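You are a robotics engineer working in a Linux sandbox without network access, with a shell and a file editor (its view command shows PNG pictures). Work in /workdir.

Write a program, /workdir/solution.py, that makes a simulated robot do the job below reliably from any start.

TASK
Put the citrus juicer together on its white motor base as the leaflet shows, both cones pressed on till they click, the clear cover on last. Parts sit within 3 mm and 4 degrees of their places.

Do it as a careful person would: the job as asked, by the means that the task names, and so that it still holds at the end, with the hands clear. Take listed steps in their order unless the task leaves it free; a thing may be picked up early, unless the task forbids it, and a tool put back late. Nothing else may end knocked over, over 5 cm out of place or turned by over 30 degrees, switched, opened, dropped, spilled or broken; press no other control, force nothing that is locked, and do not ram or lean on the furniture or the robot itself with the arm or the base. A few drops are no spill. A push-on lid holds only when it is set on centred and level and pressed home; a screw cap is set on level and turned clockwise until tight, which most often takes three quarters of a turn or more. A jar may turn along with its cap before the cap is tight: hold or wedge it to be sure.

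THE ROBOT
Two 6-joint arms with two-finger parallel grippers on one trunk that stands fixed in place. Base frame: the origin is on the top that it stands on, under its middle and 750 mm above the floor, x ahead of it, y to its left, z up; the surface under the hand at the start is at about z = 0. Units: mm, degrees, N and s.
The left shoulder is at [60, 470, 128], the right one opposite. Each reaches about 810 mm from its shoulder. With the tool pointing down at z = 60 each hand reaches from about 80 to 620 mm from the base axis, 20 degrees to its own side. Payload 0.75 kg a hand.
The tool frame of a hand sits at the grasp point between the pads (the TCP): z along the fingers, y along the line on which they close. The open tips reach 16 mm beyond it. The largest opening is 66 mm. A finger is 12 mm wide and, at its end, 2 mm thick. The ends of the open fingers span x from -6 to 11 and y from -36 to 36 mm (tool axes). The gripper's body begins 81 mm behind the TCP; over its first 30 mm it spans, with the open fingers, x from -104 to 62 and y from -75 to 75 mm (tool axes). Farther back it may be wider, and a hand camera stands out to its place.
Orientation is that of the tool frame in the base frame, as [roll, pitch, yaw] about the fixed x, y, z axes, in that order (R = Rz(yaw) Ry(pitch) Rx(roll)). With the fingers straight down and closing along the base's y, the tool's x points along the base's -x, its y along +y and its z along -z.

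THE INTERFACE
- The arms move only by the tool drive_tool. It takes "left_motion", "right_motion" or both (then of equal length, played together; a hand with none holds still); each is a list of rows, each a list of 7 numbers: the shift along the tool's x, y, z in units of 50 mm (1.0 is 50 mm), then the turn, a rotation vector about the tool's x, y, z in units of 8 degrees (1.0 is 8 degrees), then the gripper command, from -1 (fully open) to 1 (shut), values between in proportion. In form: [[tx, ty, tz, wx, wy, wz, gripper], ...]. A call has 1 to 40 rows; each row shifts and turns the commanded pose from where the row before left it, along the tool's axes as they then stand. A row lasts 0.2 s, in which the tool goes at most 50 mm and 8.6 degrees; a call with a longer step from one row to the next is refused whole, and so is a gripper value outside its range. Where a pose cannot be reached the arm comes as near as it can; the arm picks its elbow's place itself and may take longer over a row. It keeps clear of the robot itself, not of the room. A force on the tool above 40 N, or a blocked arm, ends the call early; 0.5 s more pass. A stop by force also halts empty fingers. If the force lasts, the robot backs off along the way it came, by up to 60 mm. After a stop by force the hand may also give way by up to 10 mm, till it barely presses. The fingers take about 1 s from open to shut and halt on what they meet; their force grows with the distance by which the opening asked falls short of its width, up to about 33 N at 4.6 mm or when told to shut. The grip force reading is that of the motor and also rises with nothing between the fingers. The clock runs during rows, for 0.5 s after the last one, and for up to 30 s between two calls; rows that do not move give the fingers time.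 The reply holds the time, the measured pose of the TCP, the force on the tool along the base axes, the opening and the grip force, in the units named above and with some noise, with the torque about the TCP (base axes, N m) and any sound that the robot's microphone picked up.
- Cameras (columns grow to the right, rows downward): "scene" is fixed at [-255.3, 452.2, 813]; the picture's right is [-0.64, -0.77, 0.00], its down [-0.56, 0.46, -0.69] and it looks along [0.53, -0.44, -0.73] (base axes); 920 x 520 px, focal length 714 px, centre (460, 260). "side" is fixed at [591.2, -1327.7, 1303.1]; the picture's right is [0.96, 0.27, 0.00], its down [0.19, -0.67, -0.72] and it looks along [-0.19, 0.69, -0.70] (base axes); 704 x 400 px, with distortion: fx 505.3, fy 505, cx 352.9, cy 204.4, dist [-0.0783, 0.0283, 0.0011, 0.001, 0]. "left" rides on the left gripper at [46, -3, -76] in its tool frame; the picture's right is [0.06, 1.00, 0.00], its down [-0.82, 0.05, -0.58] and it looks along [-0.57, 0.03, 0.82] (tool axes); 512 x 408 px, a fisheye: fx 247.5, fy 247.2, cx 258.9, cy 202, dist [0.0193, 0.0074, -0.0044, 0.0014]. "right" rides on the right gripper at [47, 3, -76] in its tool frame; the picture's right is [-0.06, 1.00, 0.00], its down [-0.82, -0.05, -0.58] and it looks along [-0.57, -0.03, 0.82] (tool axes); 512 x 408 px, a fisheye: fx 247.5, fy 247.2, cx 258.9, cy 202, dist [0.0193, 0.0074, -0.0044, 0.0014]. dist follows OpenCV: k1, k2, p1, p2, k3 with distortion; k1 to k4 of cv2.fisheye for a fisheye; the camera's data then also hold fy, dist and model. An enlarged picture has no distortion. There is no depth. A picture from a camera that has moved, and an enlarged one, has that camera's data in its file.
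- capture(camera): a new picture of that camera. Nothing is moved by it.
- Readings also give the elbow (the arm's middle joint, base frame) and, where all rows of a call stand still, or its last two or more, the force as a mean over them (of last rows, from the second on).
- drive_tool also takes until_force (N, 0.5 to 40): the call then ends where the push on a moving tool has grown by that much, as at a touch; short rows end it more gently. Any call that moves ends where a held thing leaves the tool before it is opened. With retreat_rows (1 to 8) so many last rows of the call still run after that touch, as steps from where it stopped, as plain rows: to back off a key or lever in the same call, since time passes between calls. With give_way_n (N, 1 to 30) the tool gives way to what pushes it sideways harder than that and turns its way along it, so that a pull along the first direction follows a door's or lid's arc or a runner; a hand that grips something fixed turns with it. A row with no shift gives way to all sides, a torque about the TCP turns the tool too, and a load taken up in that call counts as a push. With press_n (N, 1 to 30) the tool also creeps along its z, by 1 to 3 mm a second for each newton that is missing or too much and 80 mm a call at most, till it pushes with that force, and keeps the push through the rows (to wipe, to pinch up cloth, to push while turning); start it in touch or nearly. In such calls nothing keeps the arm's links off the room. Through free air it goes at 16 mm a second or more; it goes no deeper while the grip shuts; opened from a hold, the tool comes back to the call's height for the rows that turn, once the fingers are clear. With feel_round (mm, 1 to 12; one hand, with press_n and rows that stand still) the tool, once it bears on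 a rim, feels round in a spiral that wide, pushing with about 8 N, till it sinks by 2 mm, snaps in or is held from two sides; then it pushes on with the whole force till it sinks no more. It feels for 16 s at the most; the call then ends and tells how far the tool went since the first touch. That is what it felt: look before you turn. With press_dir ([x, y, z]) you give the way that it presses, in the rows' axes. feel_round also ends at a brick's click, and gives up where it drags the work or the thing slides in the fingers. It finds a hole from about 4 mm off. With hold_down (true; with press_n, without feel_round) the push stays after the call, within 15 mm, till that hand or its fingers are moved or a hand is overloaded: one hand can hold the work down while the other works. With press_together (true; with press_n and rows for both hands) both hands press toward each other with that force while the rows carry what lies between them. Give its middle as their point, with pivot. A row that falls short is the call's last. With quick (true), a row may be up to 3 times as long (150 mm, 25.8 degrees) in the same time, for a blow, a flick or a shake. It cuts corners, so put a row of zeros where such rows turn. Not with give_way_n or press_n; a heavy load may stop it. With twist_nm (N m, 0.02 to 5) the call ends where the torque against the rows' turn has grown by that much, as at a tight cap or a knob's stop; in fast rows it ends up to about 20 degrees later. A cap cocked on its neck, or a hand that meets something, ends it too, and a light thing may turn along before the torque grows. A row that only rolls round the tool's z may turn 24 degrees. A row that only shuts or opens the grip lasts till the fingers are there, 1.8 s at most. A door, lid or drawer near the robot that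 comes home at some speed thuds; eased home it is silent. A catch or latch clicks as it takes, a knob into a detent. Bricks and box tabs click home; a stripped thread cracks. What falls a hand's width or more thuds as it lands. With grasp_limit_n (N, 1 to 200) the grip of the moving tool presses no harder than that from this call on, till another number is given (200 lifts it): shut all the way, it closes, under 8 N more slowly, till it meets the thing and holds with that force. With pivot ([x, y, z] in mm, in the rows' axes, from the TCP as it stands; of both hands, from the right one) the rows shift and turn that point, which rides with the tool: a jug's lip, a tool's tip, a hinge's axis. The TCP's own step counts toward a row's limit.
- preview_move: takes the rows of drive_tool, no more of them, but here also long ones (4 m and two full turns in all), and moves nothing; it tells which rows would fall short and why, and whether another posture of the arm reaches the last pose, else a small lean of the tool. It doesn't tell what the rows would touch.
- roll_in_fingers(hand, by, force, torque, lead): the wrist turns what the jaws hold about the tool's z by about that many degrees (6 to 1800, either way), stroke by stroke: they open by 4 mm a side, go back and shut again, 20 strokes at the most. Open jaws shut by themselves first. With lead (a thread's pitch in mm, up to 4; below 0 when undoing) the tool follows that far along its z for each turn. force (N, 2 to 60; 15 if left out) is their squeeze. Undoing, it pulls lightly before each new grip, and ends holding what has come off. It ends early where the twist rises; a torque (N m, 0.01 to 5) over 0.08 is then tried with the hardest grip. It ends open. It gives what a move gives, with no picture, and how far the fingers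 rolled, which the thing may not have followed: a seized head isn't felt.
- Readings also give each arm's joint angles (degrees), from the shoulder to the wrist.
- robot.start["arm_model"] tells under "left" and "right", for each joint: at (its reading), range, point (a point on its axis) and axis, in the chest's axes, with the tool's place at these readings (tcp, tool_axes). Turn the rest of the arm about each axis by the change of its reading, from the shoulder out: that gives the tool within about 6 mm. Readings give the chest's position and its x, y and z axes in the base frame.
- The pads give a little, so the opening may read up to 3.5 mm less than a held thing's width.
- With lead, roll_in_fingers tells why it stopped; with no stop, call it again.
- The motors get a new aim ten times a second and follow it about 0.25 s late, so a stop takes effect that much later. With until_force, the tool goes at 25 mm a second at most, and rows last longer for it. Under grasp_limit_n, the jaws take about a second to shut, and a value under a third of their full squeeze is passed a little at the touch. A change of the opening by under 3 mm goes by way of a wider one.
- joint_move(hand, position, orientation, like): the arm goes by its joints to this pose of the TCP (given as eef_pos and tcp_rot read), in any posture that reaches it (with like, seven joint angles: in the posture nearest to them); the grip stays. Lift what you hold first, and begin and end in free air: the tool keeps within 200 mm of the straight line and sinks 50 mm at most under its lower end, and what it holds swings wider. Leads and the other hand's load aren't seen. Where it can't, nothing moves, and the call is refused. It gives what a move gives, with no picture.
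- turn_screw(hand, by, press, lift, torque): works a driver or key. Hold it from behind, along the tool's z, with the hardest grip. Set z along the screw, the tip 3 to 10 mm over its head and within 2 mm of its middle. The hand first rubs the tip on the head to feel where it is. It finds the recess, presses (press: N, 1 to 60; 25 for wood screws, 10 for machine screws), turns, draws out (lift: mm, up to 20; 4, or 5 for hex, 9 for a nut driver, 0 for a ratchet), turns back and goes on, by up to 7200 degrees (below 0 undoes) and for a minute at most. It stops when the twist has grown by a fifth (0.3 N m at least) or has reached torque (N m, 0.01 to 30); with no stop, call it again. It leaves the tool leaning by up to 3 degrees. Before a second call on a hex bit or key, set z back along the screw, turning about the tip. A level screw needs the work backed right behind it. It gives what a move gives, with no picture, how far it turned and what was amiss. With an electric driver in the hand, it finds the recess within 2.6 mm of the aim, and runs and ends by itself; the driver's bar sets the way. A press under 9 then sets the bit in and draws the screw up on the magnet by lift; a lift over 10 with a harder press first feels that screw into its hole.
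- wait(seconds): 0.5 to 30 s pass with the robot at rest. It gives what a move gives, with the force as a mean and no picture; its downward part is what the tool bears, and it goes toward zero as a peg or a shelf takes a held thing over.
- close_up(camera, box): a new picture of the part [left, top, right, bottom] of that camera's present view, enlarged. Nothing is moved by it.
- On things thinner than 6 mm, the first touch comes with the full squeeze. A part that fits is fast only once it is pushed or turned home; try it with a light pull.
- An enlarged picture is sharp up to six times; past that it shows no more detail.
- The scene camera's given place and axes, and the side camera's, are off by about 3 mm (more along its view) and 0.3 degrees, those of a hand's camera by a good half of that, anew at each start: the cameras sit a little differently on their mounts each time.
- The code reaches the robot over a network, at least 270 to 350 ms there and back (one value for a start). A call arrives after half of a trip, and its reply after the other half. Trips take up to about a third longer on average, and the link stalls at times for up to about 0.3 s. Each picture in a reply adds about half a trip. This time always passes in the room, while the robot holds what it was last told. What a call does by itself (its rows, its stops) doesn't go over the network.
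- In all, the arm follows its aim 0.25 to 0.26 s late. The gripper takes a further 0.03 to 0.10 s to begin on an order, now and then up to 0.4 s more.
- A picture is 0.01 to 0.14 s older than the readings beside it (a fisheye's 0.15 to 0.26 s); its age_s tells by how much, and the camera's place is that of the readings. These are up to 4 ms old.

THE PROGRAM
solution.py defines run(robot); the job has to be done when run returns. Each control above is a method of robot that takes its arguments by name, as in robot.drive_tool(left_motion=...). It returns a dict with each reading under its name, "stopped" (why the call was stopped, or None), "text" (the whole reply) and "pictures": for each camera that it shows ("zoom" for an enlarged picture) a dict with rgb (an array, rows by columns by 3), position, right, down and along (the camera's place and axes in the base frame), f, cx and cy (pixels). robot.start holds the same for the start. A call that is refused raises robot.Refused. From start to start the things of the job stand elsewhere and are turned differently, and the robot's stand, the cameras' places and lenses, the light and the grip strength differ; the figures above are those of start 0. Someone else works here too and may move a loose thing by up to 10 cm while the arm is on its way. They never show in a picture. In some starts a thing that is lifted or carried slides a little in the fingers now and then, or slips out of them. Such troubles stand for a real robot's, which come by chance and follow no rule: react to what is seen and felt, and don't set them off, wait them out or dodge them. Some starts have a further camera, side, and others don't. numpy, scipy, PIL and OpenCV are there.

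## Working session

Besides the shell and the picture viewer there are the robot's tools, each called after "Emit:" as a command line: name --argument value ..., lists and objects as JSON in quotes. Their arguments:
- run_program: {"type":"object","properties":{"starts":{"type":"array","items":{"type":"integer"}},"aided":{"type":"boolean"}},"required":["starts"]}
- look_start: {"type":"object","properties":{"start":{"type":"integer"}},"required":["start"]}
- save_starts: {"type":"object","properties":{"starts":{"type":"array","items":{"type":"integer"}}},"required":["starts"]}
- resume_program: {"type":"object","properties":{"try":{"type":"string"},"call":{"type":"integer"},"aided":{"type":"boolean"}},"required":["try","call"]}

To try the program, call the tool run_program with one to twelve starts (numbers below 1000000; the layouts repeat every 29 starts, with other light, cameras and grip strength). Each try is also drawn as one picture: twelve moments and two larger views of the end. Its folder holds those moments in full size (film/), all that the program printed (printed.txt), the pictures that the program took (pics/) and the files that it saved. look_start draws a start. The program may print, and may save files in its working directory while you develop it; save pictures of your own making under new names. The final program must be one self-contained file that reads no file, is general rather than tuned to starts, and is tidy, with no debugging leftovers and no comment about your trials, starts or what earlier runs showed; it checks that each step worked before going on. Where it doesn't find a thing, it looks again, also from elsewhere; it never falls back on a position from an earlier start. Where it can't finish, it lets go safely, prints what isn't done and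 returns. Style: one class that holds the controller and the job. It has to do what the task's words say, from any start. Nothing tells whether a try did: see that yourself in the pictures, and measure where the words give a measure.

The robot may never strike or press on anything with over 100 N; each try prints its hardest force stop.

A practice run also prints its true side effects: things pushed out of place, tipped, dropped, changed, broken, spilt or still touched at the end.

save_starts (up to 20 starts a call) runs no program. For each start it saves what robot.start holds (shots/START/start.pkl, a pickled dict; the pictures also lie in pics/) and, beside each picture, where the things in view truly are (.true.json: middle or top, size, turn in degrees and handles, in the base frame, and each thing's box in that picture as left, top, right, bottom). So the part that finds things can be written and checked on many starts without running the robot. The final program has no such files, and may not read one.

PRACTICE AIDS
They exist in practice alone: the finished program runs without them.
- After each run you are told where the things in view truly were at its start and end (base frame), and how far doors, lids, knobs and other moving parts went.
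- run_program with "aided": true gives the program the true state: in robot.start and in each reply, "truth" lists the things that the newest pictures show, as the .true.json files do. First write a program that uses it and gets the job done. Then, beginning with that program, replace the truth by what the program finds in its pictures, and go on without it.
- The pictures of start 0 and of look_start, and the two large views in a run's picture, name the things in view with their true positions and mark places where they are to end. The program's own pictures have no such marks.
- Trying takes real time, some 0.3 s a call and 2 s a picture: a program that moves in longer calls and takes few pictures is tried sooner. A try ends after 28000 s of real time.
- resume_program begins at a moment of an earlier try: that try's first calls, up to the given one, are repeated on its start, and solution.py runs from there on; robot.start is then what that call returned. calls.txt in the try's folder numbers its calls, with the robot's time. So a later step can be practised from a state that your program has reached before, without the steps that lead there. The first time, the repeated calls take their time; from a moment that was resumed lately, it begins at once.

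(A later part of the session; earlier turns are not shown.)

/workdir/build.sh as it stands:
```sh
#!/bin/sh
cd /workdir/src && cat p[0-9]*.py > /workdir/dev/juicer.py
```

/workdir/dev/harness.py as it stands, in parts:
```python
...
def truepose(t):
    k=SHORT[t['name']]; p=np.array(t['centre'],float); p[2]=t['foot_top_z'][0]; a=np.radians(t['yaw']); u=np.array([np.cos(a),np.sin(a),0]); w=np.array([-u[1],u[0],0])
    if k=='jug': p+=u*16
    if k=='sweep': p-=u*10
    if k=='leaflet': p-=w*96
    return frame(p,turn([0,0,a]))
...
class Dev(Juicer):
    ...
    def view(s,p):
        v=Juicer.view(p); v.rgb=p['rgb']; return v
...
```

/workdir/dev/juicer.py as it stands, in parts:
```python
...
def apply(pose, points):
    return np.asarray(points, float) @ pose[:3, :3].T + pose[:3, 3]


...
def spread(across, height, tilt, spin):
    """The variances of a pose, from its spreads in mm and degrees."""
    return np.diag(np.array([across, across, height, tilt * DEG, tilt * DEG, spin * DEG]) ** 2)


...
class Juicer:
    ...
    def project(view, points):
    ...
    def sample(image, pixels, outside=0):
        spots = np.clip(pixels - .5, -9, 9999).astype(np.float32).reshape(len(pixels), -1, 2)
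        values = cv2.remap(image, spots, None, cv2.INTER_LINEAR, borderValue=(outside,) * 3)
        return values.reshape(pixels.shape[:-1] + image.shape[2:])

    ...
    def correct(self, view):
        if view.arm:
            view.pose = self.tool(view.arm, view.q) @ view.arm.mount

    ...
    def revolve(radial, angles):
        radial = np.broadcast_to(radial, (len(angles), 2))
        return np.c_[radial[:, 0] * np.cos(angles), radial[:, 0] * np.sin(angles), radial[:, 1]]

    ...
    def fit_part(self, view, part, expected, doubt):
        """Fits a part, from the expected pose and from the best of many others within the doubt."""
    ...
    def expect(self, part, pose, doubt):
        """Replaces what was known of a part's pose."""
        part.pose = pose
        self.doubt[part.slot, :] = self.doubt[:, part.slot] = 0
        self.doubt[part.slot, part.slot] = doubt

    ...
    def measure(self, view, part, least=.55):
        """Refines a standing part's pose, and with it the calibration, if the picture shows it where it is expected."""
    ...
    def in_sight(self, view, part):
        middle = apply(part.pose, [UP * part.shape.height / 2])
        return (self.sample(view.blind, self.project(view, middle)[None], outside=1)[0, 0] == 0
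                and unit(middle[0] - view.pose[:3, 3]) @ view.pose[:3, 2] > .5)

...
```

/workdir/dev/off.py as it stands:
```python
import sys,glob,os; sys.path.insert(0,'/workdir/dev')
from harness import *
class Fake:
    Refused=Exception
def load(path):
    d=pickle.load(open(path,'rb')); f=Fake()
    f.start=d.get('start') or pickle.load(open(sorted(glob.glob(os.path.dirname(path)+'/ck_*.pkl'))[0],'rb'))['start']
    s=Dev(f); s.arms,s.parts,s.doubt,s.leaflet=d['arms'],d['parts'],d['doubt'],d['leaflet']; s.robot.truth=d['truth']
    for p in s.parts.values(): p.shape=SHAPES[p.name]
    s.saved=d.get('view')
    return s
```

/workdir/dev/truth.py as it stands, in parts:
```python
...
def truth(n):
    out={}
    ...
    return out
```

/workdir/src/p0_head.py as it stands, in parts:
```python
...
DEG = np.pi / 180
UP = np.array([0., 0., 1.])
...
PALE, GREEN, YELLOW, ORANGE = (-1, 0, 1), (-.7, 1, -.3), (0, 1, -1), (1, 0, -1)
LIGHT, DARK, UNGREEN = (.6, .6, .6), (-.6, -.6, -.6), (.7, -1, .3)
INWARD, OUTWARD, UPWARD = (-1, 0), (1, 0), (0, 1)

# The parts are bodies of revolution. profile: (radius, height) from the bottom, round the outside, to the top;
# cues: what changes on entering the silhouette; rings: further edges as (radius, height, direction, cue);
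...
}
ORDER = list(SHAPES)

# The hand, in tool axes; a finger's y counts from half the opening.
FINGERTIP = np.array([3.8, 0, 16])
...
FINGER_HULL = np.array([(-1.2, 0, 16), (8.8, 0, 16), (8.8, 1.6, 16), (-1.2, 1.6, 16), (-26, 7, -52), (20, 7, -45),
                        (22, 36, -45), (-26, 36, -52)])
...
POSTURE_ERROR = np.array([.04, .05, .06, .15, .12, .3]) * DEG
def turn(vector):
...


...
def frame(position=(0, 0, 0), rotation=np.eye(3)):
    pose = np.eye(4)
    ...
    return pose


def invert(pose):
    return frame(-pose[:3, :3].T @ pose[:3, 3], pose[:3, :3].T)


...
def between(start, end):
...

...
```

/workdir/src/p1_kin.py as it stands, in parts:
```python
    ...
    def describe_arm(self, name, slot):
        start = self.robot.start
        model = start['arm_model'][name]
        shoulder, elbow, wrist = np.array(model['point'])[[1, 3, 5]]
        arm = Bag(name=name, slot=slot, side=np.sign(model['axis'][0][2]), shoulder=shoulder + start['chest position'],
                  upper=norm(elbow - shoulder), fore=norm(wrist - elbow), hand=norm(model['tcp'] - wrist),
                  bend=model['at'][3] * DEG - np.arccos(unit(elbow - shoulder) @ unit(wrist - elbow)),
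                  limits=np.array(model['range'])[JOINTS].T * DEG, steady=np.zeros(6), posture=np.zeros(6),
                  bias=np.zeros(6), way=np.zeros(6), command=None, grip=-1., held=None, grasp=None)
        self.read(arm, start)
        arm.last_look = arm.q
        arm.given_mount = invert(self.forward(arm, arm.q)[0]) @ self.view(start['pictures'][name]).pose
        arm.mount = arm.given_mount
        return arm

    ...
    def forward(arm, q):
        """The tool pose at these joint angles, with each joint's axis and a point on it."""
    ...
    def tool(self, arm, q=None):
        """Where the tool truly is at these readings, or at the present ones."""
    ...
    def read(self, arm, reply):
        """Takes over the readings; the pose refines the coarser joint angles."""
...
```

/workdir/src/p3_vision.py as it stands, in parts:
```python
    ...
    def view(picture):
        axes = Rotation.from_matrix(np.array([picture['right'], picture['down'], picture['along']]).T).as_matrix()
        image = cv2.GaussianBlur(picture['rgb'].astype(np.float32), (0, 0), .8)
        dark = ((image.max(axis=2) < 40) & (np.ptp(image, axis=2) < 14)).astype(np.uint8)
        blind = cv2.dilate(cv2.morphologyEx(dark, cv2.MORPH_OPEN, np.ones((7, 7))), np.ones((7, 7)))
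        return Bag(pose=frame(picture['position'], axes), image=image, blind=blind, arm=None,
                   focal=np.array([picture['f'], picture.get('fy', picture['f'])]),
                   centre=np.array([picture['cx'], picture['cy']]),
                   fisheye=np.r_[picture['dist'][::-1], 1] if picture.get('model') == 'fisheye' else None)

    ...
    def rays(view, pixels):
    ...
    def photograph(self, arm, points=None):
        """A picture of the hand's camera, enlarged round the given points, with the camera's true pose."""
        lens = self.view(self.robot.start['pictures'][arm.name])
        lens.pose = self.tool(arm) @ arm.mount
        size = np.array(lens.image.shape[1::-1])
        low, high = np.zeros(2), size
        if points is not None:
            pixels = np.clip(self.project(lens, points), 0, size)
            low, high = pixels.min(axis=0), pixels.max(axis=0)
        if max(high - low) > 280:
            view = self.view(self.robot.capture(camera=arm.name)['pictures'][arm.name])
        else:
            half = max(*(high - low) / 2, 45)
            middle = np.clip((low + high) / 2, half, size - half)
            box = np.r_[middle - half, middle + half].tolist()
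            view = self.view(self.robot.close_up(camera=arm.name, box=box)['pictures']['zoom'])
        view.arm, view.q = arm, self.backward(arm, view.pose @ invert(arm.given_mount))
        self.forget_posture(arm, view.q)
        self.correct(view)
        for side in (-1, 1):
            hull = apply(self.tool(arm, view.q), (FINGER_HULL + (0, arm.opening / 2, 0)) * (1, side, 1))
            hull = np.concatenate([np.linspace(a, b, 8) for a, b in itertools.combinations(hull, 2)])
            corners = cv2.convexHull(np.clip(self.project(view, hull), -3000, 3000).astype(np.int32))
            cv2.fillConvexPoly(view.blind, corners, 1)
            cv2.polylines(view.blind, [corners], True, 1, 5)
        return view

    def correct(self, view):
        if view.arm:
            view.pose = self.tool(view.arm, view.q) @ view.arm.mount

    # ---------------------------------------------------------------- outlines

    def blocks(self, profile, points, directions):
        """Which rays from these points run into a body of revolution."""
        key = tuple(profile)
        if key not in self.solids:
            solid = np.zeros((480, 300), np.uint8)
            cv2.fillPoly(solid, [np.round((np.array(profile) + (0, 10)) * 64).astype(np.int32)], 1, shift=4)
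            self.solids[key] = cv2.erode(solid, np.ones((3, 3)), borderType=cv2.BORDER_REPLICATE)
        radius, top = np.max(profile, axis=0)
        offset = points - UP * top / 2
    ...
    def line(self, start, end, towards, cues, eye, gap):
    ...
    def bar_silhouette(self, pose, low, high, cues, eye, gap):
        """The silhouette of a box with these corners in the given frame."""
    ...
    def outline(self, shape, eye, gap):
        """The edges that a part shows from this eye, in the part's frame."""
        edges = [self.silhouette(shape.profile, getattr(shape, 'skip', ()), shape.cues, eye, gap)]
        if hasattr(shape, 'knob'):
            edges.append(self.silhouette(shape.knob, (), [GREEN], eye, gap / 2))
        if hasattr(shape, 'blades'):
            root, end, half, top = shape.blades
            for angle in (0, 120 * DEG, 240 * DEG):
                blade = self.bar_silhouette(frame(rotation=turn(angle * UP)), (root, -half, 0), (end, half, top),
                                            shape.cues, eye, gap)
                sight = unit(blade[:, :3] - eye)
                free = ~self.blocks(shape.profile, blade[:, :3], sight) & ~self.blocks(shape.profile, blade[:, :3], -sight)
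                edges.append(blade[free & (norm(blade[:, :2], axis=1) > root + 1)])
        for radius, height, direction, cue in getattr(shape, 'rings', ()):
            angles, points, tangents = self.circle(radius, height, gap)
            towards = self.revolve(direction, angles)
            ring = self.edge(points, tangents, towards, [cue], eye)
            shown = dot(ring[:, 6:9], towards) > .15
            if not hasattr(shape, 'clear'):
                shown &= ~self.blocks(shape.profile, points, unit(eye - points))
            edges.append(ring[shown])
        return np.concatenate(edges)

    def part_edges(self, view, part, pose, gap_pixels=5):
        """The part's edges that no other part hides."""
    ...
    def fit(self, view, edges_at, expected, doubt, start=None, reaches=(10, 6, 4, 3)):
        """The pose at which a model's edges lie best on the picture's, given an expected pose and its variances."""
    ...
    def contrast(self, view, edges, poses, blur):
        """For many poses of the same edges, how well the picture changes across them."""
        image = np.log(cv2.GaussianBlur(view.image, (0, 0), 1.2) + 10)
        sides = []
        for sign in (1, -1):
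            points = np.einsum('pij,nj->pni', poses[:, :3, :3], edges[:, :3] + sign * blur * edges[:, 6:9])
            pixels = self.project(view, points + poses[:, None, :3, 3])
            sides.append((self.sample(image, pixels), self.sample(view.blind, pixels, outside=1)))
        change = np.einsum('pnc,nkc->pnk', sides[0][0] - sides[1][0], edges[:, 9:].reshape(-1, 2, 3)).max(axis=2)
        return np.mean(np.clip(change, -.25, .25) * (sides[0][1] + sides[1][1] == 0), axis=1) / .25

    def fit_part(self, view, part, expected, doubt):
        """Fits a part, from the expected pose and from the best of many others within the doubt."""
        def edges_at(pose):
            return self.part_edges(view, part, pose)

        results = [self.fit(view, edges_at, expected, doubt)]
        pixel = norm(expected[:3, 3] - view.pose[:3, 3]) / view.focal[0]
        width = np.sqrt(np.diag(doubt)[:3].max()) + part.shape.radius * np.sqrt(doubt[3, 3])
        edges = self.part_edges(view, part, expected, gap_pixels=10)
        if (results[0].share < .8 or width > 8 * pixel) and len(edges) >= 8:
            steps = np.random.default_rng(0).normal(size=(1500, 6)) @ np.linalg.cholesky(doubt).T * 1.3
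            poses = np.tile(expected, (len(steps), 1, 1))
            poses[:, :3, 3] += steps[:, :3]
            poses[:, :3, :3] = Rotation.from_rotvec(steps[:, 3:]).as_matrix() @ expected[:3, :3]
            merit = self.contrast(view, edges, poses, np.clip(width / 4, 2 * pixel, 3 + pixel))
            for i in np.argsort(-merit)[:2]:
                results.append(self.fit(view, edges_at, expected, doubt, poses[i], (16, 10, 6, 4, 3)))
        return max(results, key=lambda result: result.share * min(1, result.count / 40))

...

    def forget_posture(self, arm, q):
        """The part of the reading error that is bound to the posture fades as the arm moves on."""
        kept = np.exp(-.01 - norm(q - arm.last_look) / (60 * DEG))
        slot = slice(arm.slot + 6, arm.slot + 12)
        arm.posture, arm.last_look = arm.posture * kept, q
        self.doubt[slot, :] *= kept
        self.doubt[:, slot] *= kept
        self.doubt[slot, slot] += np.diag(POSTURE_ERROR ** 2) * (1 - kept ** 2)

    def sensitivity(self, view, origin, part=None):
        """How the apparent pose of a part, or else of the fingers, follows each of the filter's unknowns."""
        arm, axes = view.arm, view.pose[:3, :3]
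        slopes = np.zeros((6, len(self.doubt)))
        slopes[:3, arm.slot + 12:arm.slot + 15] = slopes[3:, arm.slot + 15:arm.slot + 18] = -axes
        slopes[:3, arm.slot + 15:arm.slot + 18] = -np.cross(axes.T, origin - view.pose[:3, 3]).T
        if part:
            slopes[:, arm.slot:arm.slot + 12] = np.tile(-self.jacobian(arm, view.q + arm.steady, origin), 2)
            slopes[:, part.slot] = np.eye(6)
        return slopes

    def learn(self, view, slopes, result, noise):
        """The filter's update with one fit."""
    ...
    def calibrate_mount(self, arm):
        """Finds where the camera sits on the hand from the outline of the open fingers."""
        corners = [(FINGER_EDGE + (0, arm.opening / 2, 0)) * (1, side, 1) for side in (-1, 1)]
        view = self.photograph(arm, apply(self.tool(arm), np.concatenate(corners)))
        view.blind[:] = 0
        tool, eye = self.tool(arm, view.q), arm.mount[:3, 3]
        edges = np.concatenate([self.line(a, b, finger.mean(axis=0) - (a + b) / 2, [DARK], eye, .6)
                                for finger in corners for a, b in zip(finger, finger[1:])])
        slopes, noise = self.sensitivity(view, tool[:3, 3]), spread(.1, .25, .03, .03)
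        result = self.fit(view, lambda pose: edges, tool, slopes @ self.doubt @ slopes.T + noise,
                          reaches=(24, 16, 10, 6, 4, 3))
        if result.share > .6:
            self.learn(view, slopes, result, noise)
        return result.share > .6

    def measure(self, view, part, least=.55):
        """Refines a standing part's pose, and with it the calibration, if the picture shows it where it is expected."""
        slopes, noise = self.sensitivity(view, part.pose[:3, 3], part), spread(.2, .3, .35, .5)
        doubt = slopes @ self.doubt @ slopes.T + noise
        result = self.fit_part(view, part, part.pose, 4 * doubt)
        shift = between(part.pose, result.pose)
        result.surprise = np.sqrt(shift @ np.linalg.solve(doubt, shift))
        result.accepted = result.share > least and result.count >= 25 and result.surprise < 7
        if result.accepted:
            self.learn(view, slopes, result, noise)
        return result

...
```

View /workdir/pics/m.png

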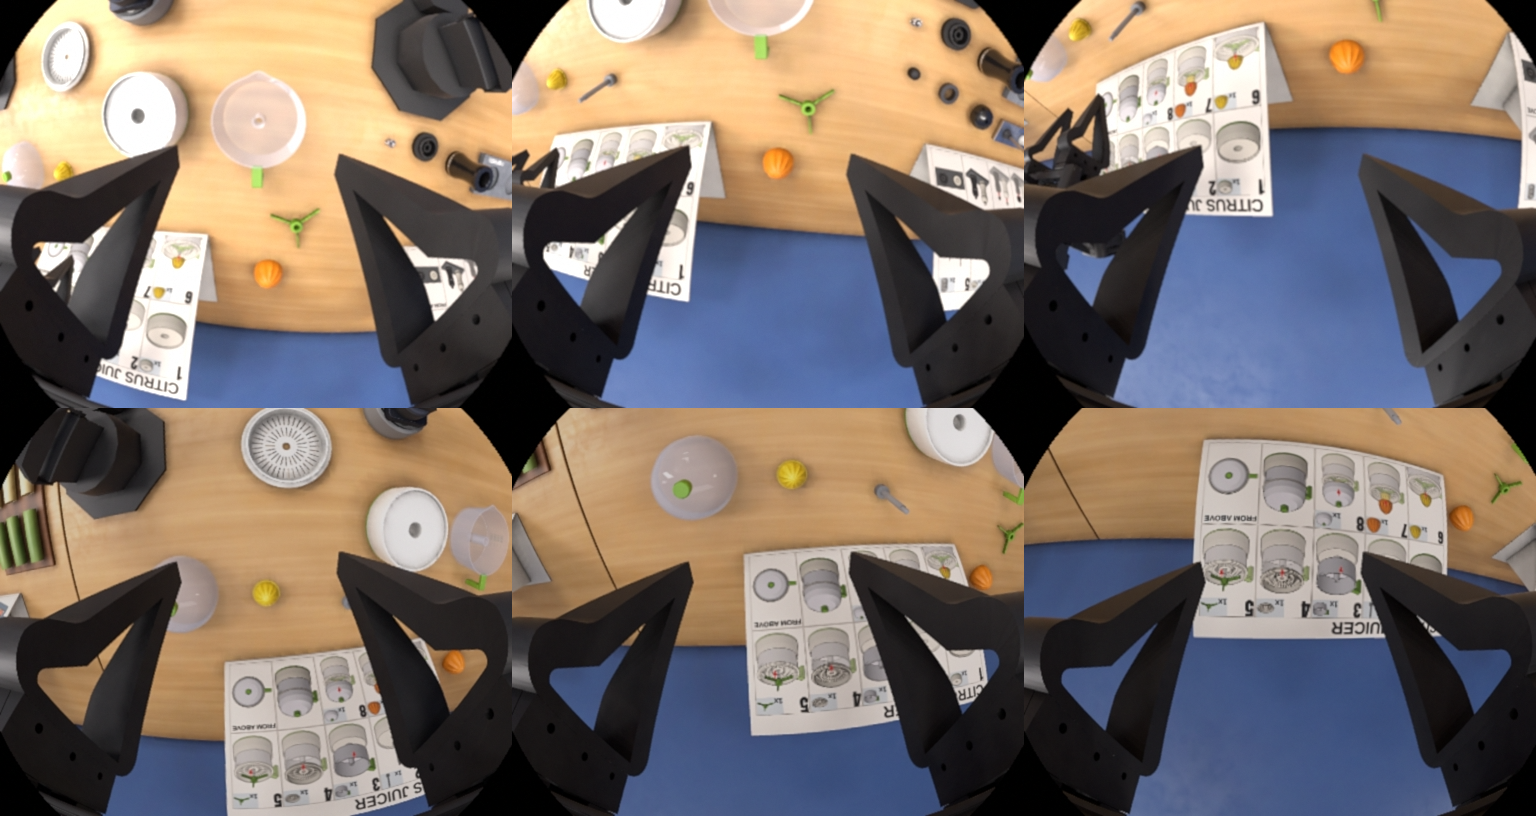

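```bash
cd /workdir; cat >> dev/off.py <<'E'
def survey(run):
    """controller in the state after the mount calibration, and the wide views"""
    s=load(run+'/ck_end.pkl'); views=[]
    for f in sorted(glob.glob(run+'/v*.pkl')):
        v=pickle.load(open(f,'rb'))['view']
        if v.fisheye is None: continue
        v.image=cv2.GaussianBlur(v.rgb.astype(np.float32),(0,0),.8); v.arm=s.arms[v.arm=='right']; s.correct(v); views.append(v)
    s.overlay=lambda *a:None
    return s,views
E
python - <<'E'
import sys; sys.path.insert(0,'/workdir/dev')
from off import *
np.set_printoptions(precision=2,suppress=True)
SP={'base':(40,52),'spindle':(2,50),'jug':(35,3),'strainer':(11,4),'sweep':(8,15),'small cone':(8,30),'large cone':(12,42),'cover':(5,80)}
out={k:[] for k in SP}; tb=[]
for run in sorted(glob.glob('runs/018_*')):
    s,views=survey(run); s.verbose=0
    for n in SP: s.expect(s.parts[n],truepose(s.robot.truth[n]),spread(3,.2,.05,3))
    for rep in range(2):
      for v in views:
        s.correct(v)
        for n in('base','strainer','jug','cover'):
            if s.in_sight(v,s.parts[n]): s.measure(v,s.parts[n],least=.7)
    for v in views:
        s.correct(v); L=np.log(v.image+10)
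        gx,gy=np.meshgrid(np.arange(50,450,20),np.arange(-500,500,20)); u=s.project(v,np.c_[gx.ravel(),gy.ravel(),0*gx.ravel()])[None]
        ok=s.sample(v.blind,u,outside=1)[0]==0; t=np.median(s.sample(L,u)[0][ok],axis=0); tb.append([t[0]-t[1],t[2]-t[1],t[1]])
        for n,p in s.parts.items():
            if s.in_sight(v,p):
                r=s.fit_part(v,p,p.pose,spread(4,2,.5,3))
                if r.share>.7:
                    u=s.project(v,apply(r.pose,s.revolve(SP[n],np.arange(12)*30*DEG)))[None]; c=np.median(s.sample(L,u)[0],axis=0)-t
                    out[n].append([c[0]-c[1],c[2]-c[1],c[1],r.count])
print('table',np.percentile(tb,[0,50,100],axis=0).T.round(2).tolist())
for n,a in out.items(): print(n,len(a),np.percentile(a,[0,10,50,90,100],axis=0).T.round(2).tolist())
E
```

```text
table [[0.16, 0.2, 0.28], [-0.45, -0.31, -0.24], [4.84, 5.09, 5.42]]
base 26 [[-0.21, -0.2, -0.19, -0.18, -0.16], [0.25, 0.27, 0.3, 0.32, 0.33], [-0.14, 0.27, 0.38, 0.45, 0.46], [79.0, 81.5, 117.0, 137.5, 146.0]]
spindle 35 [[-0.18, -0.16, -0.1, -0.04, -0.03], [0.14, 0.17, 0.25, 0.3, 0.35], [-0.72, -0.67, -0.4, -0.1, -0.05], [38.0, 42.4, 52.0, 57.0, 60.0]]
jug 20 [[-0.15, -0.12, -0.08, -0.07, -0.02], [0.19, 0.19, 0.22, 0.28, 0.3], [-2.5, -0.01, 0.01, 0.04, 0.05], [71.0, 89.3, 110.0, 131.4, 138.0]]
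strainer 22 [[-0.21, -0.2, -0.19, -0.17, -0.15], [0.25, 0.26, 0.29, 0.33, 0.35], [0.16, 0.3, 0.42, 0.52, 0.55], [57.0, 73.9, 116.5, 144.4, 151.0]]
sweep 29 [[-0.47, -0.43, -0.39, -0.35, -0.33], [-0.55, -0.53, -0.4, -0.29, -0.26], [-0.29, -0.22, -0.02, 0.06, 0.13], [49.0, 56.0, 64.0, 71.0, 77.0]]
small cone 7 [[-0.09, -0.08, -0.08, -0.04, -0.03], [-0.84, -0.83, -0.66, -0.59, -0.56], [0.06, 0.07, 0.15, 0.24, 0.28], [18.0, 19.2, 27.0, 28.8, 30.0]]
large cone 35 [[0.15, 0.18, 0.25, 0.29, 0.32], [-0.72, -0.6, -0.45, -0.33, -0.25], [-0.32, -0.27, -0.17, -0.1, -0.07], [16.0, 19.0, 29.0, 32.0, 34.0]]
cover 18 [[-0.52, -0.49, -0.45, -0.33, -0.19], [-0.65, -0.57, -0.4, -0.26, 0.34], [-4.93, -0.02, 0.19, 0.26, 0.28], [18.0, 37.0, 73.5, 81.3, 84.0]]
```

```bash
cd /workdir; sed -i 's/p-=u\*10/p-=u*12/' dev/harness.py; python - <<'E'
p='src/p0_head.py'; s=open(p).read()
a=s.index("# The parts are bodies"); b=s.index("ORDER = list")
s=s[:a]+'''# Tints: how a colour differs from the table's in log red over green, log blue over green and log green.
TINTS = Bag(white=(-.19, .3, .35), grey=(-.1, .25, -.4), clear=(-.09, .22, 0), green=(-.42, -.43, .05),
            yellow=(-.07, -.66, .15), orange=(.25, -.48, -.17))

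# The parts are bodies of revolution. profile: (radius, height) from the bottom, round the outside, to the top;
# cues: what changes on entering the silhouette; rings: further edges as (radius, height, direction, cue);
# spot: a point that has the tint; seat: height of the part's bottom in the finished juicer; gates: heights at which
# it has to be centred on the way there; hold: (radius, height) of the fingertips on it; width: the thickness held;
# gape: the opening with which the fingers come.
SHAPES = {
    'base': Bag(
        profile=[(0, 0), (68, 0), (68, 43), (65.9, 58), (62.9, 58), (62.9, 52), (12.9, 52), (12.9, 38), (0, 38)],
        cues=[PALE], skip=[1], tint=TINTS.white, spot=(35, 0, 52), radius=68, height=58, seat=0,
        rings=[(62.9, 58, OUTWARD, LIGHT), (65.9, 58, INWARD, LIGHT), (12.9, 52.2, OUTWARD, LIGHT),
               (68.1, 8.8, UPWARD, UNGREEN)]),
    'spindle': Bag(
        profile=[(0, 0), (11.3, 0), (11.3, 12.6), (5, 12.6), (5, 84), (3.8, 84), (3.8, 95.1), (2.3, 97), (0, 97)],
        cues=[PALE, DARK], tint=TINTS.grey, spot=(0, 0, 16),
        radius=12, height=97, seat=38, gates=[52], hold=(0, 62), width=10, gape=36),
    'jug': Bag(
        profile=[(0, 0), (61.4, 0), (64.9, 59.6), (0, 59.6)], cues=[PALE], clear=True,
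        rings=[(9.55, 47.5, INWARD, LIGHT), (6.1, 47.5, OUTWARD, LIGHT), (61.95, 59.6, OUTWARD, LIGHT)],
        body=[(0, 0), (61.4, 0), (65, 30), (65, 60), (62, 60), (58.5, 3), (9.5, 3), (9.5, 47.5), (0, 47.5)],
        tint=TINTS.clear, spot=(30, 0, 3),
        radius=65, height=60, seat=52, gates=[135, 122, 58], hold=(0, 28), width=19, gape=44),
    'strainer': Bag(
        profile=[(6.4, 0), (60, 0), (60, 12), (67.5, 12.2), (67.5, 16), (60.3, 16), (60.3, 22), (57.4, 22),
                 (57.4, 4.2), (6.4, 4.2)], cues=[PALE], skip=[0, 1, 9], tint=TINTS.white, spot=(12, 0, 4),
        rings=[(57.4, 22, OUTWARD, LIGHT), (60.3, 22, INWARD, LIGHT), (6.4, 4.3, OUTWARD, LIGHT)],
        radius=68, height=22, seat=99.7, gates=[135, 122, 112], hold=(62.5, 8.5), width=10, gape=26),
    'sweep': Bag(
        profile=[(5.6, 0), (11, 0), (11, 15), (5.6, 15)], cues=[GREEN], skip=[0, 3], blades=(11, 51, 1.5, 9.5),
        rings=[(5.6, 15, OUTWARD, LIGHT)], tint=TINTS.green, spot=(8.5, 0, 15),
        radius=51, height=15, seat=104, gates=[135, 122], hold=(36, 4.2), width=3, gape=20),
    'small cone': Bag(
        profile=[(0, 0), (23, 0), (23, 2.6), (20, 2.6), (20, 12.5), (16.8, 21), (12.4, 27.4), (8, 31.2), (3, 34),
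                 (0, 34)], cues=[YELLOW], tint=TINTS.yellow, spot=(0, 0, 20), clicks=True,
        radius=23, height=34, seat=122, gates=[135], hold=(0, 6.5), width=40, gape=60),
    'large cone': Bag(
        profile=[(0, 0), (29, 0), (29, 11), (25.3, 24.6), (21.7, 31.7), (15.9, 39.1), (7, 46), (3, 48), (0, 48)],
        cues=[ORANGE], tint=TINTS.orange, spot=(0, 0, 28), clicks=True,
        radius=29, height=48, seat=124.7, gates=[156, 138], hold=(0, 4.5), width=58, gape=66),
    'cover': Bag(
        profile=[(0, 0), (65, 0), (64.5, 23.4), (57.5, 45.6), (49, 52.5), (30, 60.5), (11, 64), (0, 64)],
        cues=[PALE], clear=True, knob=[(0, 64), (11, 64.2), (12, 78), (10.5, 80), (0, 80)],
        tint=TINTS.green, spot=(0, 0, 76),
        radius=65, height=80, seat=115.7, gates=[173, 122], hold=(0, 67), width=23, gape=46),
}
'''+s[b:]
s=s.replace('''ORDER = list(SHAPES)
''','''ORDER = list(SHAPES)
LEAFLET = np.array([(-210, 0, 0), (210, 0, 0), (210, 153, 265), (-210, 153, 265)], float)
''')
s=s.replace('''def invert(pose):''','''def frames(positions, turns):
    poses = np.tile(np.eye(4), (len(positions), 1, 1))
    poses[:, :3, 3], poses[:, :3, :3] = positions, Rotation.from_rotvec(turns).as_matrix()
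    return poses


def yawed(angle):
    return frame(rotation=turn(angle * UP))


def invert(pose):''')
open(p,'w').write(s)

p='src/p1_kin.py'; s=open(p).read()
s=s.replace('''        arm.last_look = arm.q
        arm.given_mount = invert(self.forward(arm, arm.q)[0]) @ self.view(start['pictures'][name]).pose
        arm.mount = arm.given_mount
''','''        arm.lens, arm.last_look = self.view(start['pictures'][name]), arm.q
        arm.mount = arm.given_mount = invert(self.forward(arm, arm.q)[0]) @ arm.lens.pose
''')
open(p,'w').write(s)

p='src/p3_vision.py'; s=open(p).read()
s=s.replace('''        return Bag(pose=frame(picture['position'], axes), image=image, blind=blind, arm=None,
''','''        return Bag(pose=frame(picture['position'], axes), image=image, blind=blind,
                   logs=np.log(cv2.GaussianBlur(image, (0, 0), 1.2) + 10),
''')
s=s.replace('''        lens = self.view(self.robot.start['pictures'][arm.name])
        lens.pose = self.tool(arm) @ arm.mount
        size = np.array(lens.image.shape[1::-1])
''','''        arm.lens.pose = self.tool(arm) @ arm.mount
        size = np.array(arm.lens.blind.shape[::-1])
''').replace("np.clip(self.project(lens, points), 0, size)","np.clip(self.project(arm.lens, points), 0, size)")
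a=s.index("        self.forget_posture(arm, view.q)\n"); b=s.index("    # ---------------------------------------------------------------- outlines")
s=s[:a]+'''        self.correct(view)
        for side in (-1, 1):
            self.blank(view, apply(self.tool(arm, view.q), (FINGER_HULL + (0, arm.opening / 2, 0)) * (1, side, 1)))
        return view

    def blank(self, view, corners):
        """Leaves out the part of a picture that a body with these corners covers."""
        points = np.concatenate([np.linspace(a, b, 8) for a, b in itertools.combinations(corners, 2)])
        hull = cv2.convexHull(np.clip(self.project(view, points), -3000, 3000).astype(np.int32))
        cv2.fillConvexPoly(view.blind, hull, 1)
        cv2.polylines(view.blind, [hull], True, 1, 5)

    def correct(self, view):
        """Brings a picture's camera pose up to date; the error that is bound to a posture fades as the arm moves on."""
        arm, slot = view.arm, slice(view.arm.slot + 6, view.arm.slot + 12)
        kept = np.exp(-norm(view.q - arm.last_look) / (60 * DEG))
        arm.posture, arm.last_look = arm.posture * kept, view.q
        self.doubt[slot, :] *= kept
        self.doubt[:, slot] *= kept
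        self.doubt[slot, slot] += np.diag(POSTURE_ERROR ** 2) * (1 - kept ** 2)
        view.pose = self.tool(arm, view.q) @ arm.mount

'''+s[b:]
a=s.index("    def forget_posture"); b=s.index("    def sensitivity")
s=s[:a]+s[b:]
s=s.replace('''        image = np.log(cv2.GaussianBlur(view.image, (0, 0), 1.2) + 10)
        sides = []''','''        sides = []''').replace("sides.append((self.sample(image, pixels)","sides.append((self.sample(view.logs, pixels)")
s=s.replace('''            poses = np.tile(expected, (len(steps), 1, 1))
            poses[:, :3, 3] += steps[:, :3]
            poses[:, :3, :3] = Rotation.from_rotvec(steps[:, 3:]).as_matrix() @ expected[:3, :3]
''','''            poses = frames(expected[:3, 3] + steps[:, :3], steps[:, 3:]) @ frame(rotation=expected[:3, :3])
''')
s=s.replace("self.bar_silhouette(frame(rotation=turn(angle * UP)), (root, -half, 0), (end, half, top),\n                                            shape.cues, eye, gap)","self.bar_silhouette(yawed(angle), (root, -half, 0), (end, half, top), shape.cues, eye, gap)")
s=s.replace('''        slopes, noise = self.sensitivity(view, part.pose[:3, 3], part), spread(.2, .3, .35, .5)
''','''        self.correct(view)
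        slopes, noise = self.sensitivity(view, part.pose[:3, 3], part), spread(.2, .3, .35, .5)
''')
s=s.replace("result.accepted = result.share > least and result.count >= 25 and","result.accepted = result.share > least and result.count >= 15 and")
open(p,'w').write(s)
E
cat > src/p5_search.py <<'E'

    # ---------------------------------------------------------------- searching

    def tinted(self, view, tint):
        """The pixels that have this tint."""
        grid = np.mgrid[0:640:20, -560:560:20, 0:1].reshape(3, -1).T
        pixels = self.project(view, grid)[None]
        table = self.sample(view.logs, pixels)[self.sample(view.blind, pixels, outside=1) == 0]
        if len(table) < 20:
            return np.zeros(view.blind.shape, bool)
        warmth = np.argsort(table @ ORANGE)
        red, green, blue = np.moveaxis(
            np.log(view.image + 10) - np.median(table[warmth[len(table) // 2:len(table) * 5 // 6]], axis=0), 2, 0)
        misses = (np.dstack([red - green, blue - green, green]) - tint) / (.18, .65 * abs(tint[1]), .65)
        return (norm(misses, axis=2) < 1) & (view.blind == 0)

    def scan(self, view, part, rests):
        """Tries the part's outline wherever its tint shows. A rest is its pose on a spot, with x away from the camera."""
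        shape, eye = part.shape, view.pose[:3, 3]
        rows, columns = np.nonzero(self.tinted(view, shape.tint)[::2, ::2])
        sight = self.rays(view, 2. * np.c_[columns, rows] + .5)
        sight = sight[sight[:, 2] < -.4]
        merits, poses = [np.zeros(0)], [np.zeros((0, 4, 4))]
        for rest in rests:
            spot = apply(rest, shape.spot)
            rest = frame(-spot * (1, 1, 0)) @ rest
            away = sight * (spot[2] - eye[2]) / sight[:, 2:] * (1, 1, 0)
            bands = norm(away, axis=1) // 40
            for band in np.unique(bands):
                seen_from = apply(invert(rest), (-40 * band - 20, 0, eye[2]))
                edges = self.outline(shape, seen_from, max(shape.radius, shape.height) / 7)
                offsets = away[bands == band]
                bearings = np.arctan2(offsets[:, 1:2], offsets[:, :1])
                poses.append(frames(eye * (1, 1, 0) + offsets, bearings * UP) @ rest)
                merits.append(self.contrast(view, edges, poses[-1], 3.5 if shape.radius > 60 else 2))
        merits, poses, best = np.concatenate(merits), np.concatenate(poses), []
        while len(best) < 3 and len(merits) and merits.max() > .12:
            best.append(poses[merits.argmax()])
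            merits[norm(poses[:, :3, 3] - best[-1][:3, 3], axis=1) < 25] = 0
        return best

    def candidates(self, view, part, rests):
        """Where in a picture the part may be, each with the fit's quality and the pose as the camera has it."""
        self.correct(view)
        for pose in self.scan(view, part, rests):
            slopes = self.sensitivity(view, pose[:3, 3], part)
            slopes[:, part.slot] = 0
            doubt = slopes @ self.doubt @ slopes.T + spread(10, .5, .5, 8)
            result = self.fit(view, lambda at: self.part_edges(view, part, at), pose, doubt)
            if result.count >= 12:
                merit = self.contrast(view, result.edges, result.pose[None], 2)[0]
                yield Bag(quality=(result.share * result.seen + merit) / 2, part=part, view=view, rest=pose,
                          relative=invert(view.pose) @ result.pose, result=result, merit=merit)

    def find_leaflet(self, views):
        """Finds the leaflet, which the hands have to keep clear of and whose pictures are not to be taken for parts."""
        middle = LEAFLET.mean(axis=0)
        edges = np.concatenate([self.line(a, b, middle - a - (b - a) / 2, [LIGHT], middle + (0, -866, 500), 30)
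                                for a, b in zip(LEAFLET, np.roll(LEAFLET, 1, axis=0))])
        best = np.array([470, 0, -90 * DEG])
        for steps, counts in ((12, (14, 26, 8)), (3, (4, 4, 4))):
            grid = np.stack(np.meshgrid(*[np.arange(-n, n + 1) for n in counts]), axis=-1).reshape(-1, 3)
            grid = best + grid * steps * (1, 1, DEG / 3)
            poses = frames(grid * (1, 1, 0), grid * UP)
            merits = sum(self.contrast(view, edges, poses, 2 + steps / 2) for view in views)
            best = grid[merits.argmax()]
        if merits.max() > .5:
            self.leaflet = poses[merits.argmax()]
        return merits.max()
E
./build.sh; python - <<'E'
p='dev/off.py'; s=open(p).read()
s=s.replace("v.arm=s.arms[v.arm=='right'];","v.logs=np.log(cv2.GaussianBlur(v.image,(0,0),1.2)+10); v.arm=s.arms[v.arm=='right'];")
open(p,'w').write(s)
E
cat > dev/t_cand.py <<'E'
from off import *
for run in sorted(glob.glob('runs/018_*'))[int(sys.argv[1])::2]:
    s,views=survey(run); t0=time.time(); T={n:truepose(t) for n,t in s.robot.truth.items()}
    m=s.find_leaflet(views); d=between(T['leaflet'],s.leaflet); line='%s leaflet %.1f %s %.0f |'%(run[-2:],m,d[:2].round(),d[5]/DEG)
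    for v in views: s.blank(v,apply(s.leaflet,LEAFLET))
    for n,p in s.parts.items():
        rests=[yawed(a*DEG) for a in range(0,120,8)] if n=='sweep' else [np.eye(4)]
        c=[c for v in views for c in s.candidates(v,p,rests)]
        good=[x for x in c if norm((x.result.pose-T[n])[:2,3])<45]; bad=[x for x in c if x not in good] if 0 else [x for x in c if norm((x.result.pose-T[n])[:2,3])>=45]
        g=max(good,key=lambda x:x.quality,default=None); b=max(bad,key=lambda x:x.quality,default=None)
        near=lambda x:min(T,key=lambda k:norm((x.result.pose-T[k])[:2,3]))[:3]
        line+=' %s %s/%s'%(n[:3],'%.2f'%g.quality if g else '--','%.2f(%s)'%(b.quality,near(b)) if b else '--')
    print(line,'%.0fs'%(time.time()-t0),flush=True)
E
(python dev/t_cand.py 0 & python dev/t_cand.py 1; wait) 2>&1
```

```text
31 leaflet 1.9 [-11. -11.] 0 | bas 0.63/0.41(jug) spi 0.98/0.68(str) jug 0.56/0.28(str) str 0.78/0.33(bas) swe 0.75/0.39(swe) sma 0.81/-- lar 1.00/-- cov 0.92/0.31(cov) 70s
30 leaflet 1.9 [ 1. -3.] -1 | bas 0.56/0.53(jug) spi 0.98/0.90(spi) jug 0.54/0.30(bas) str 0.66/0.34(str) swe 0.75/0.40(swe) sma 0.92/0.59(sma) lar 0.98/-- cov 0.94/0.27(swe) 75s
33 leaflet 2.5 [13. -9.] -0 | bas 0.70/0.55(jug) spi 0.98/0.76(str) jug 0.56/0.18(swe) str 0.74/0.37(str) swe 0.83/0.36(swe) sma 0.78/0.39(sma) lar 0.96/-- cov 0.75/0.27(jug) 70s
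32 leaflet 1.8 [ 13. -21.] -3 | bas 0.53/0.55(jug) spi 1.00/0.75(str) jug 0.65/0.22(str) str 0.74/0.33(bas) swe 0.82/0.63(swe) sma 0.87/0.75(sma) lar 1.00/-- cov 0.90/0.29(cov) 73s
36 leaflet 1.6 [-17. -13.] -4 | bas 0.59/0.44(jug) spi 0.88/0.74(lea) jug 0.56/0.21(str) str 0.53/0.35(bas) swe 0.73/0.32(jug) sma 0.85/-- lar 1.00/-- cov 0.48/0.28(str) 66s
35 leaflet 1.6 [ -7. -21.] 0 | bas 0.51/0.48(jug) spi 0.98/0.74(swe) jug 0.63/0.31(str) str 0.65/0.30(bas) swe 0.80/0.36(swe) sma 0.74/0.71(sma) lar 1.00/-- cov 0.85/0.32(cov) 64s
39 leaflet 1.8 [-11.  -4.] 3 | bas 0.72/0.45(jug) spi 0.98/0.75(str) jug 0.58/0.23(cov) str 0.73/0.34(bas) swe 0.76/0.39(jug) sma 0.80/-- lar 1.00/-- cov 0.92/0.27(str) 60s
38 leaflet 1.0 [16. -8.] 2 | bas 0.59/0.54(jug) spi 0.99/0.78(str) jug 0.58/0.24(str) str 0.72/0.35(str) swe 0.84/0.74(swe) sma 0.85/0.38(spi) lar 0.87/0.41(lar) cov 0.89/0.27(cov) 59s
54 leaflet 1.7 [ 18. -29.] 1 | bas 0.61/0.49(jug) spi 0.98/0.75(str) jug 0.62/0.29(bas) str 0.67/0.38(bas) swe 0.77/0.37(lar) sma 0.83/-- lar 1.00/0.77(lar) cov 0.76/0.30(lar) 56s
42 leaflet 1.4 [-1. -7.] 4 | bas 0.59/0.53(jug) spi 1.00/0.75(jug) jug 0.62/0.28(bas) str 0.75/0.38(str) swe 0.83/0.80(swe) sma 0.76/0.82(sma) lar 1.00/-- cov 0.91/0.26(cov) 54s
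```

```bash
cd /workdir; python - <<'E'
p='src/p5_search.py'; s=open(p).read()
s=s.replace('''        rows, columns = np.nonzero(self.tinted(view, shape.tint)[::2, ::2])
        sight = self.rays(view, 2. * np.c_[columns, rows] + .5)
''','''        large = shape.radius > 60
        stride = 3 if large else 2
        rows, columns = np.nonzero(self.tinted(view, shape.tint)[::stride, ::stride])
        sight = self.rays(view, stride * np.c_[columns, rows] + .5)
''').replace("3.5 if shape.radius > 60 else 2","4 if large else 2")
s=s.replace('''            bands = norm(away, axis=1) // 40
            for band in np.unique(bands):
                seen_from = apply(invert(rest), (-40 * band - 20, 0, eye[2]))
                edges = self.outline(shape, seen_from, max(shape.radius, shape.height) / 7)
                offsets = away[bands == band]
''','''            away = away[self.vacant(eye * (1, 1, 0) + away, part)]
            bands = norm(away, axis=1) // 60
            for band in np.unique(bands):
                offsets = away[bands == band]
                seen_from = apply(invert(rest), (-norm(offsets, axis=1).mean(), 0, eye[2]))
                edges = self.outline(shape, seen_from, max(shape.radius, shape.height) / 5)
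''')
s=s.replace('''    def scan(self''','''    def vacant(self, points, part):
        """Which of these points on the table are within the arms' range and not taken by another part."""
        free = (np.abs(points[:, 0] - 300) < 380) & (np.abs(points[:, 1]) < 680) & (norm(points[:, :2], axis=1) > 55)
        for other in self.parts.values():
            if other is not part and other.pose is not None and other.name != 'sweep':
                free &= norm((points - other.pose[:3, 3])[:, :2], axis=1) > other.shape.radius
        return free

    def scan(self''')
a=s.index("    def candidates"); b=s.index("    def find_leaflet")
s=s[:a]+'''    def candidates(self, view, part, rests):
        """Where in a picture the part may be, as (quality of the fit, pose at rest, picture)."""
        self.correct(view)
        for pose in self.scan(view, part, rests):
            slopes = self.sensitivity(view, pose[:3, 3], part)
            slopes[:, part.slot] = 0
            doubt = slopes @ self.doubt @ slopes.T + spread(10, .5, .5, 8)
            result = self.fit(view, lambda at: self.part_edges(view, part, at), pose, doubt, reaches=(8, 5, 3))
            if result.count >= 12:
                merit = self.contrast(view, result.edges, result.pose[None], 2)[0]
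                yield (result.share * result.seen + merit) / 2, pose, view

    def identify(self, part, views):
        """Seeks a part in these pictures and measures it in all that show it."""
        rests = [yawed(angle * DEG) for angle in range(0, 120 if part.name == 'sweep' else 1, 10)]
        best = (.42 if part.shape.radius > 60 else .6, None, None)
        for view in views:
            if best[0] < .8:
                best = max([best, *self.candidates(view, part, rests)], key=lambda candidate: candidate[0])
        _, pose, first = best
        if first is not None:
            self.expect(part, pose, spread(25, .2, .05, 8))
            for view in sorted(views, key=lambda view: view is not first):
                if view is first or self.in_sight(view, part):
                    self.measure(view, part, least=.45 if view is first else .7)
        return best[0]

    def find_handle(self, view, jug):
        """Turns the jug's pose to where a picture shows its green handle."""
        angles = np.arange(0, 360, 3) * DEG
        points = np.stack([apply(jug.pose, self.revolve((-radius, 58), angles)) for radius in range(70, 94, 4)])
        green = self.sample(self.tinted(view, TINTS.green).astype(np.float32), self.project(view, points)).mean(axis=0)
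        green = sum(np.roll(green, shift) for shift in (-1, 0, 1)) / 3
        if green.max() > .6:
            jug.pose = jug.pose @ yawed(angles[green.argmax()])

'''+s[b:]
open(p,'w').write(s)
p='src/p3_vision.py'; s=open(p).read()
s=s.replace('''            self.learn(view, slopes, result, noise)
        return result

''','''            self.learn(view, slopes, result, noise)
            if part.name == 'jug' and view.fisheye is not None:
                self.find_handle(view, part)
        return result

''')
open(p,'w').write(s)
E
./build.sh
cat > dev/t_cand.py <<'E'
from off import *
for run in sorted(glob.glob('runs/018_*'))[int(sys.argv[1])::2]:
    s,views=survey(run); s.verbose=0; t0=time.time(); T={n:truepose(t) for n,t in s.robot.truth.items()}; q={}; tt=[]
    for n in ('cover','jug','strainer','base'): q[n]=s.identify(s.parts[n],views); tt.append(time.time()-t0)
    for v in views: s.correct(v)
    m=s.find_leaflet(views); tt.append(time.time()-t0)
    for v in views: s.blank(v,apply(s.leaflet,LEAFLET))
    for n in ('large cone','small cone','spindle','sweep'): q[n]=s.identify(s.parts[n],views); tt.append(time.time()-t0)
    d=between(T['leaflet'],s.leaflet); line='%s leaflet %.1f %s %.0f |'%(run[-2:],m,d[:2].round(),d[5]/DEG)
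    for n,p in s.parts.items():
        if p.pose is None: line+=' %s MISSING'%n; continue
        d=between(T[n],p.pose); line+=' %s %.2f (%.0f %.0f'%(n[:3],q[n],*d[:2])+(' y%.0f)'%((d[5]/DEG+60)%120-60 if n=='sweep' else d[5]/DEG) if n in('sweep','jug') else ')')
    print(line,np.diff([0]+tt).round().astype(int),flush=True)
E
(python dev/t_cand.py 0 & python dev/t_cand.py 1; wait) 2>&1
```

```text
31 leaflet 3.0 [ 1. -5.] 1 | bas 0.67 (2 -4) spi 0.91 (3 -1) jug 0.55 (0 -2 y2) str 0.79 (3 -5) swe 0.76 (-0 -2 y-0) sma 0.80 (2 -4) lar 1.00 (1 -2) cov 0.92 (4 -4) [ 1  3  4  4 10  0  1  1  3]
30 leaflet 2.8 [-5.  6.] 1 | bas 0.56 (-0 -1) spi 0.90 (0 -1) jug 0.55 (4 1 y-1) str 0.65 (0 -2) swe 0.78 (2 -3 y-2) sma 0.83 (-1 -3) lar 0.89 (1 -5) cov 0.94 (0 -2) [ 1  3  4  4 10  1  1  1  4]
33 leaflet 3.1 [10. -0.] 1 | bas 0.69 (5 -2) spi 0.90 (5 1) jug 0.55 (4 -1 y-0) str 0.72 (6 -1) swe 0.81 (5 -1 y1) sma 0.81 (7 -5) lar 1.00 (5 -1) cov 0.75 (5 -2) [ 1  3  4  4 10  1  1  1  1]
32 leaflet 3.2 [-2. -3.] 1 | bas 0.58 (0 -0) spi 0.91 (-0 4) jug 0.66 (-1 -1 y-2) str 0.72 (3 -2) swe 0.81 (-4 -1 y0) sma 0.83 (2 1) lar 0.97 (-1 2) cov 0.90 (7 -1) [ 1  3  3  3 10  1  1  1  1]
35 leaflet 3.3 [ 5. -6.] 0 | bas 0.50 (5 -7) spi 0.90 (6 -3) jug 0.64 (5 -5 y2) str 0.64 (5 -8) swe 0.81 (6 -4 y-0) sma 0.87 (7 -8) lar 1.00 (6 -5) cov 0.85 (4 -8) [ 1  3  4  5 10  1  1  1  1]
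36 leaflet 3.6 [ 4. -4.] -0 | bas 0.57 (4 -3) spi 0.95 (4 -4) jug 0.56 (3 -2 y2) str 0.62 (5 -7) swe 0.75 (3 -1 y0) sma 0.81 (4 -6) lar 1.00 (3 -3) cov 0.47 (4 -5) [ 2  3  3  4 10  0  1  1  3]
38 leaflet 3.1 [10. -5.] 0 | bas 0.59 (9 -2) spi 0.96 (10 -2) jug 0.59 (11 -2 y1) str 0.73 (10 -3) swe 0.82 (13 -2 y-1) sma 0.84 (12 -3) lar 0.84 (11 -4) cov 0.89 (8 -5) [ 1  3  4  4 10  1  1  1  1]
39 leaflet 3.1 [ 7. -1.] 1 | bas 0.72 (3 -0) spi 0.87 (4 1) jug 0.57 (2 1 y0) str 0.71 (4 -2) swe 0.79 (1 1 y-0) sma 0.85 (3 -2) lar 1.00 (3 1) cov 0.88 (7 -2) [ 2  3  3  3 10  1  2  1  4]
42 leaflet 2.8 [11. -7.] 2 | bas 0.64 (4 -3) spi 0.89 (3 -0) jug 0.62 (3 -2 y-1) str 0.75 (5 -4) swe 0.84 (6 -1 y-0) sma 0.85 (6 -6) lar 1.00 (4 -2) cov 0.91 (4 -6) [ 1  4  4  4 11  1  2  1  4]
54 leaflet 2.4 [21. -8.] -0 | bas 0.64 (3 -2) spi 0.95 (4 -2) jug 0.62 (1 -2 y3) str 0.67 (5 -4) swe 0.75 (-0 -0 y-0) sma 0.78 (5 -6) lar 0.98 (3 -2) cov 0.75 (7 -5) [ 2  4  5  4 11  1  2  1  3]
```

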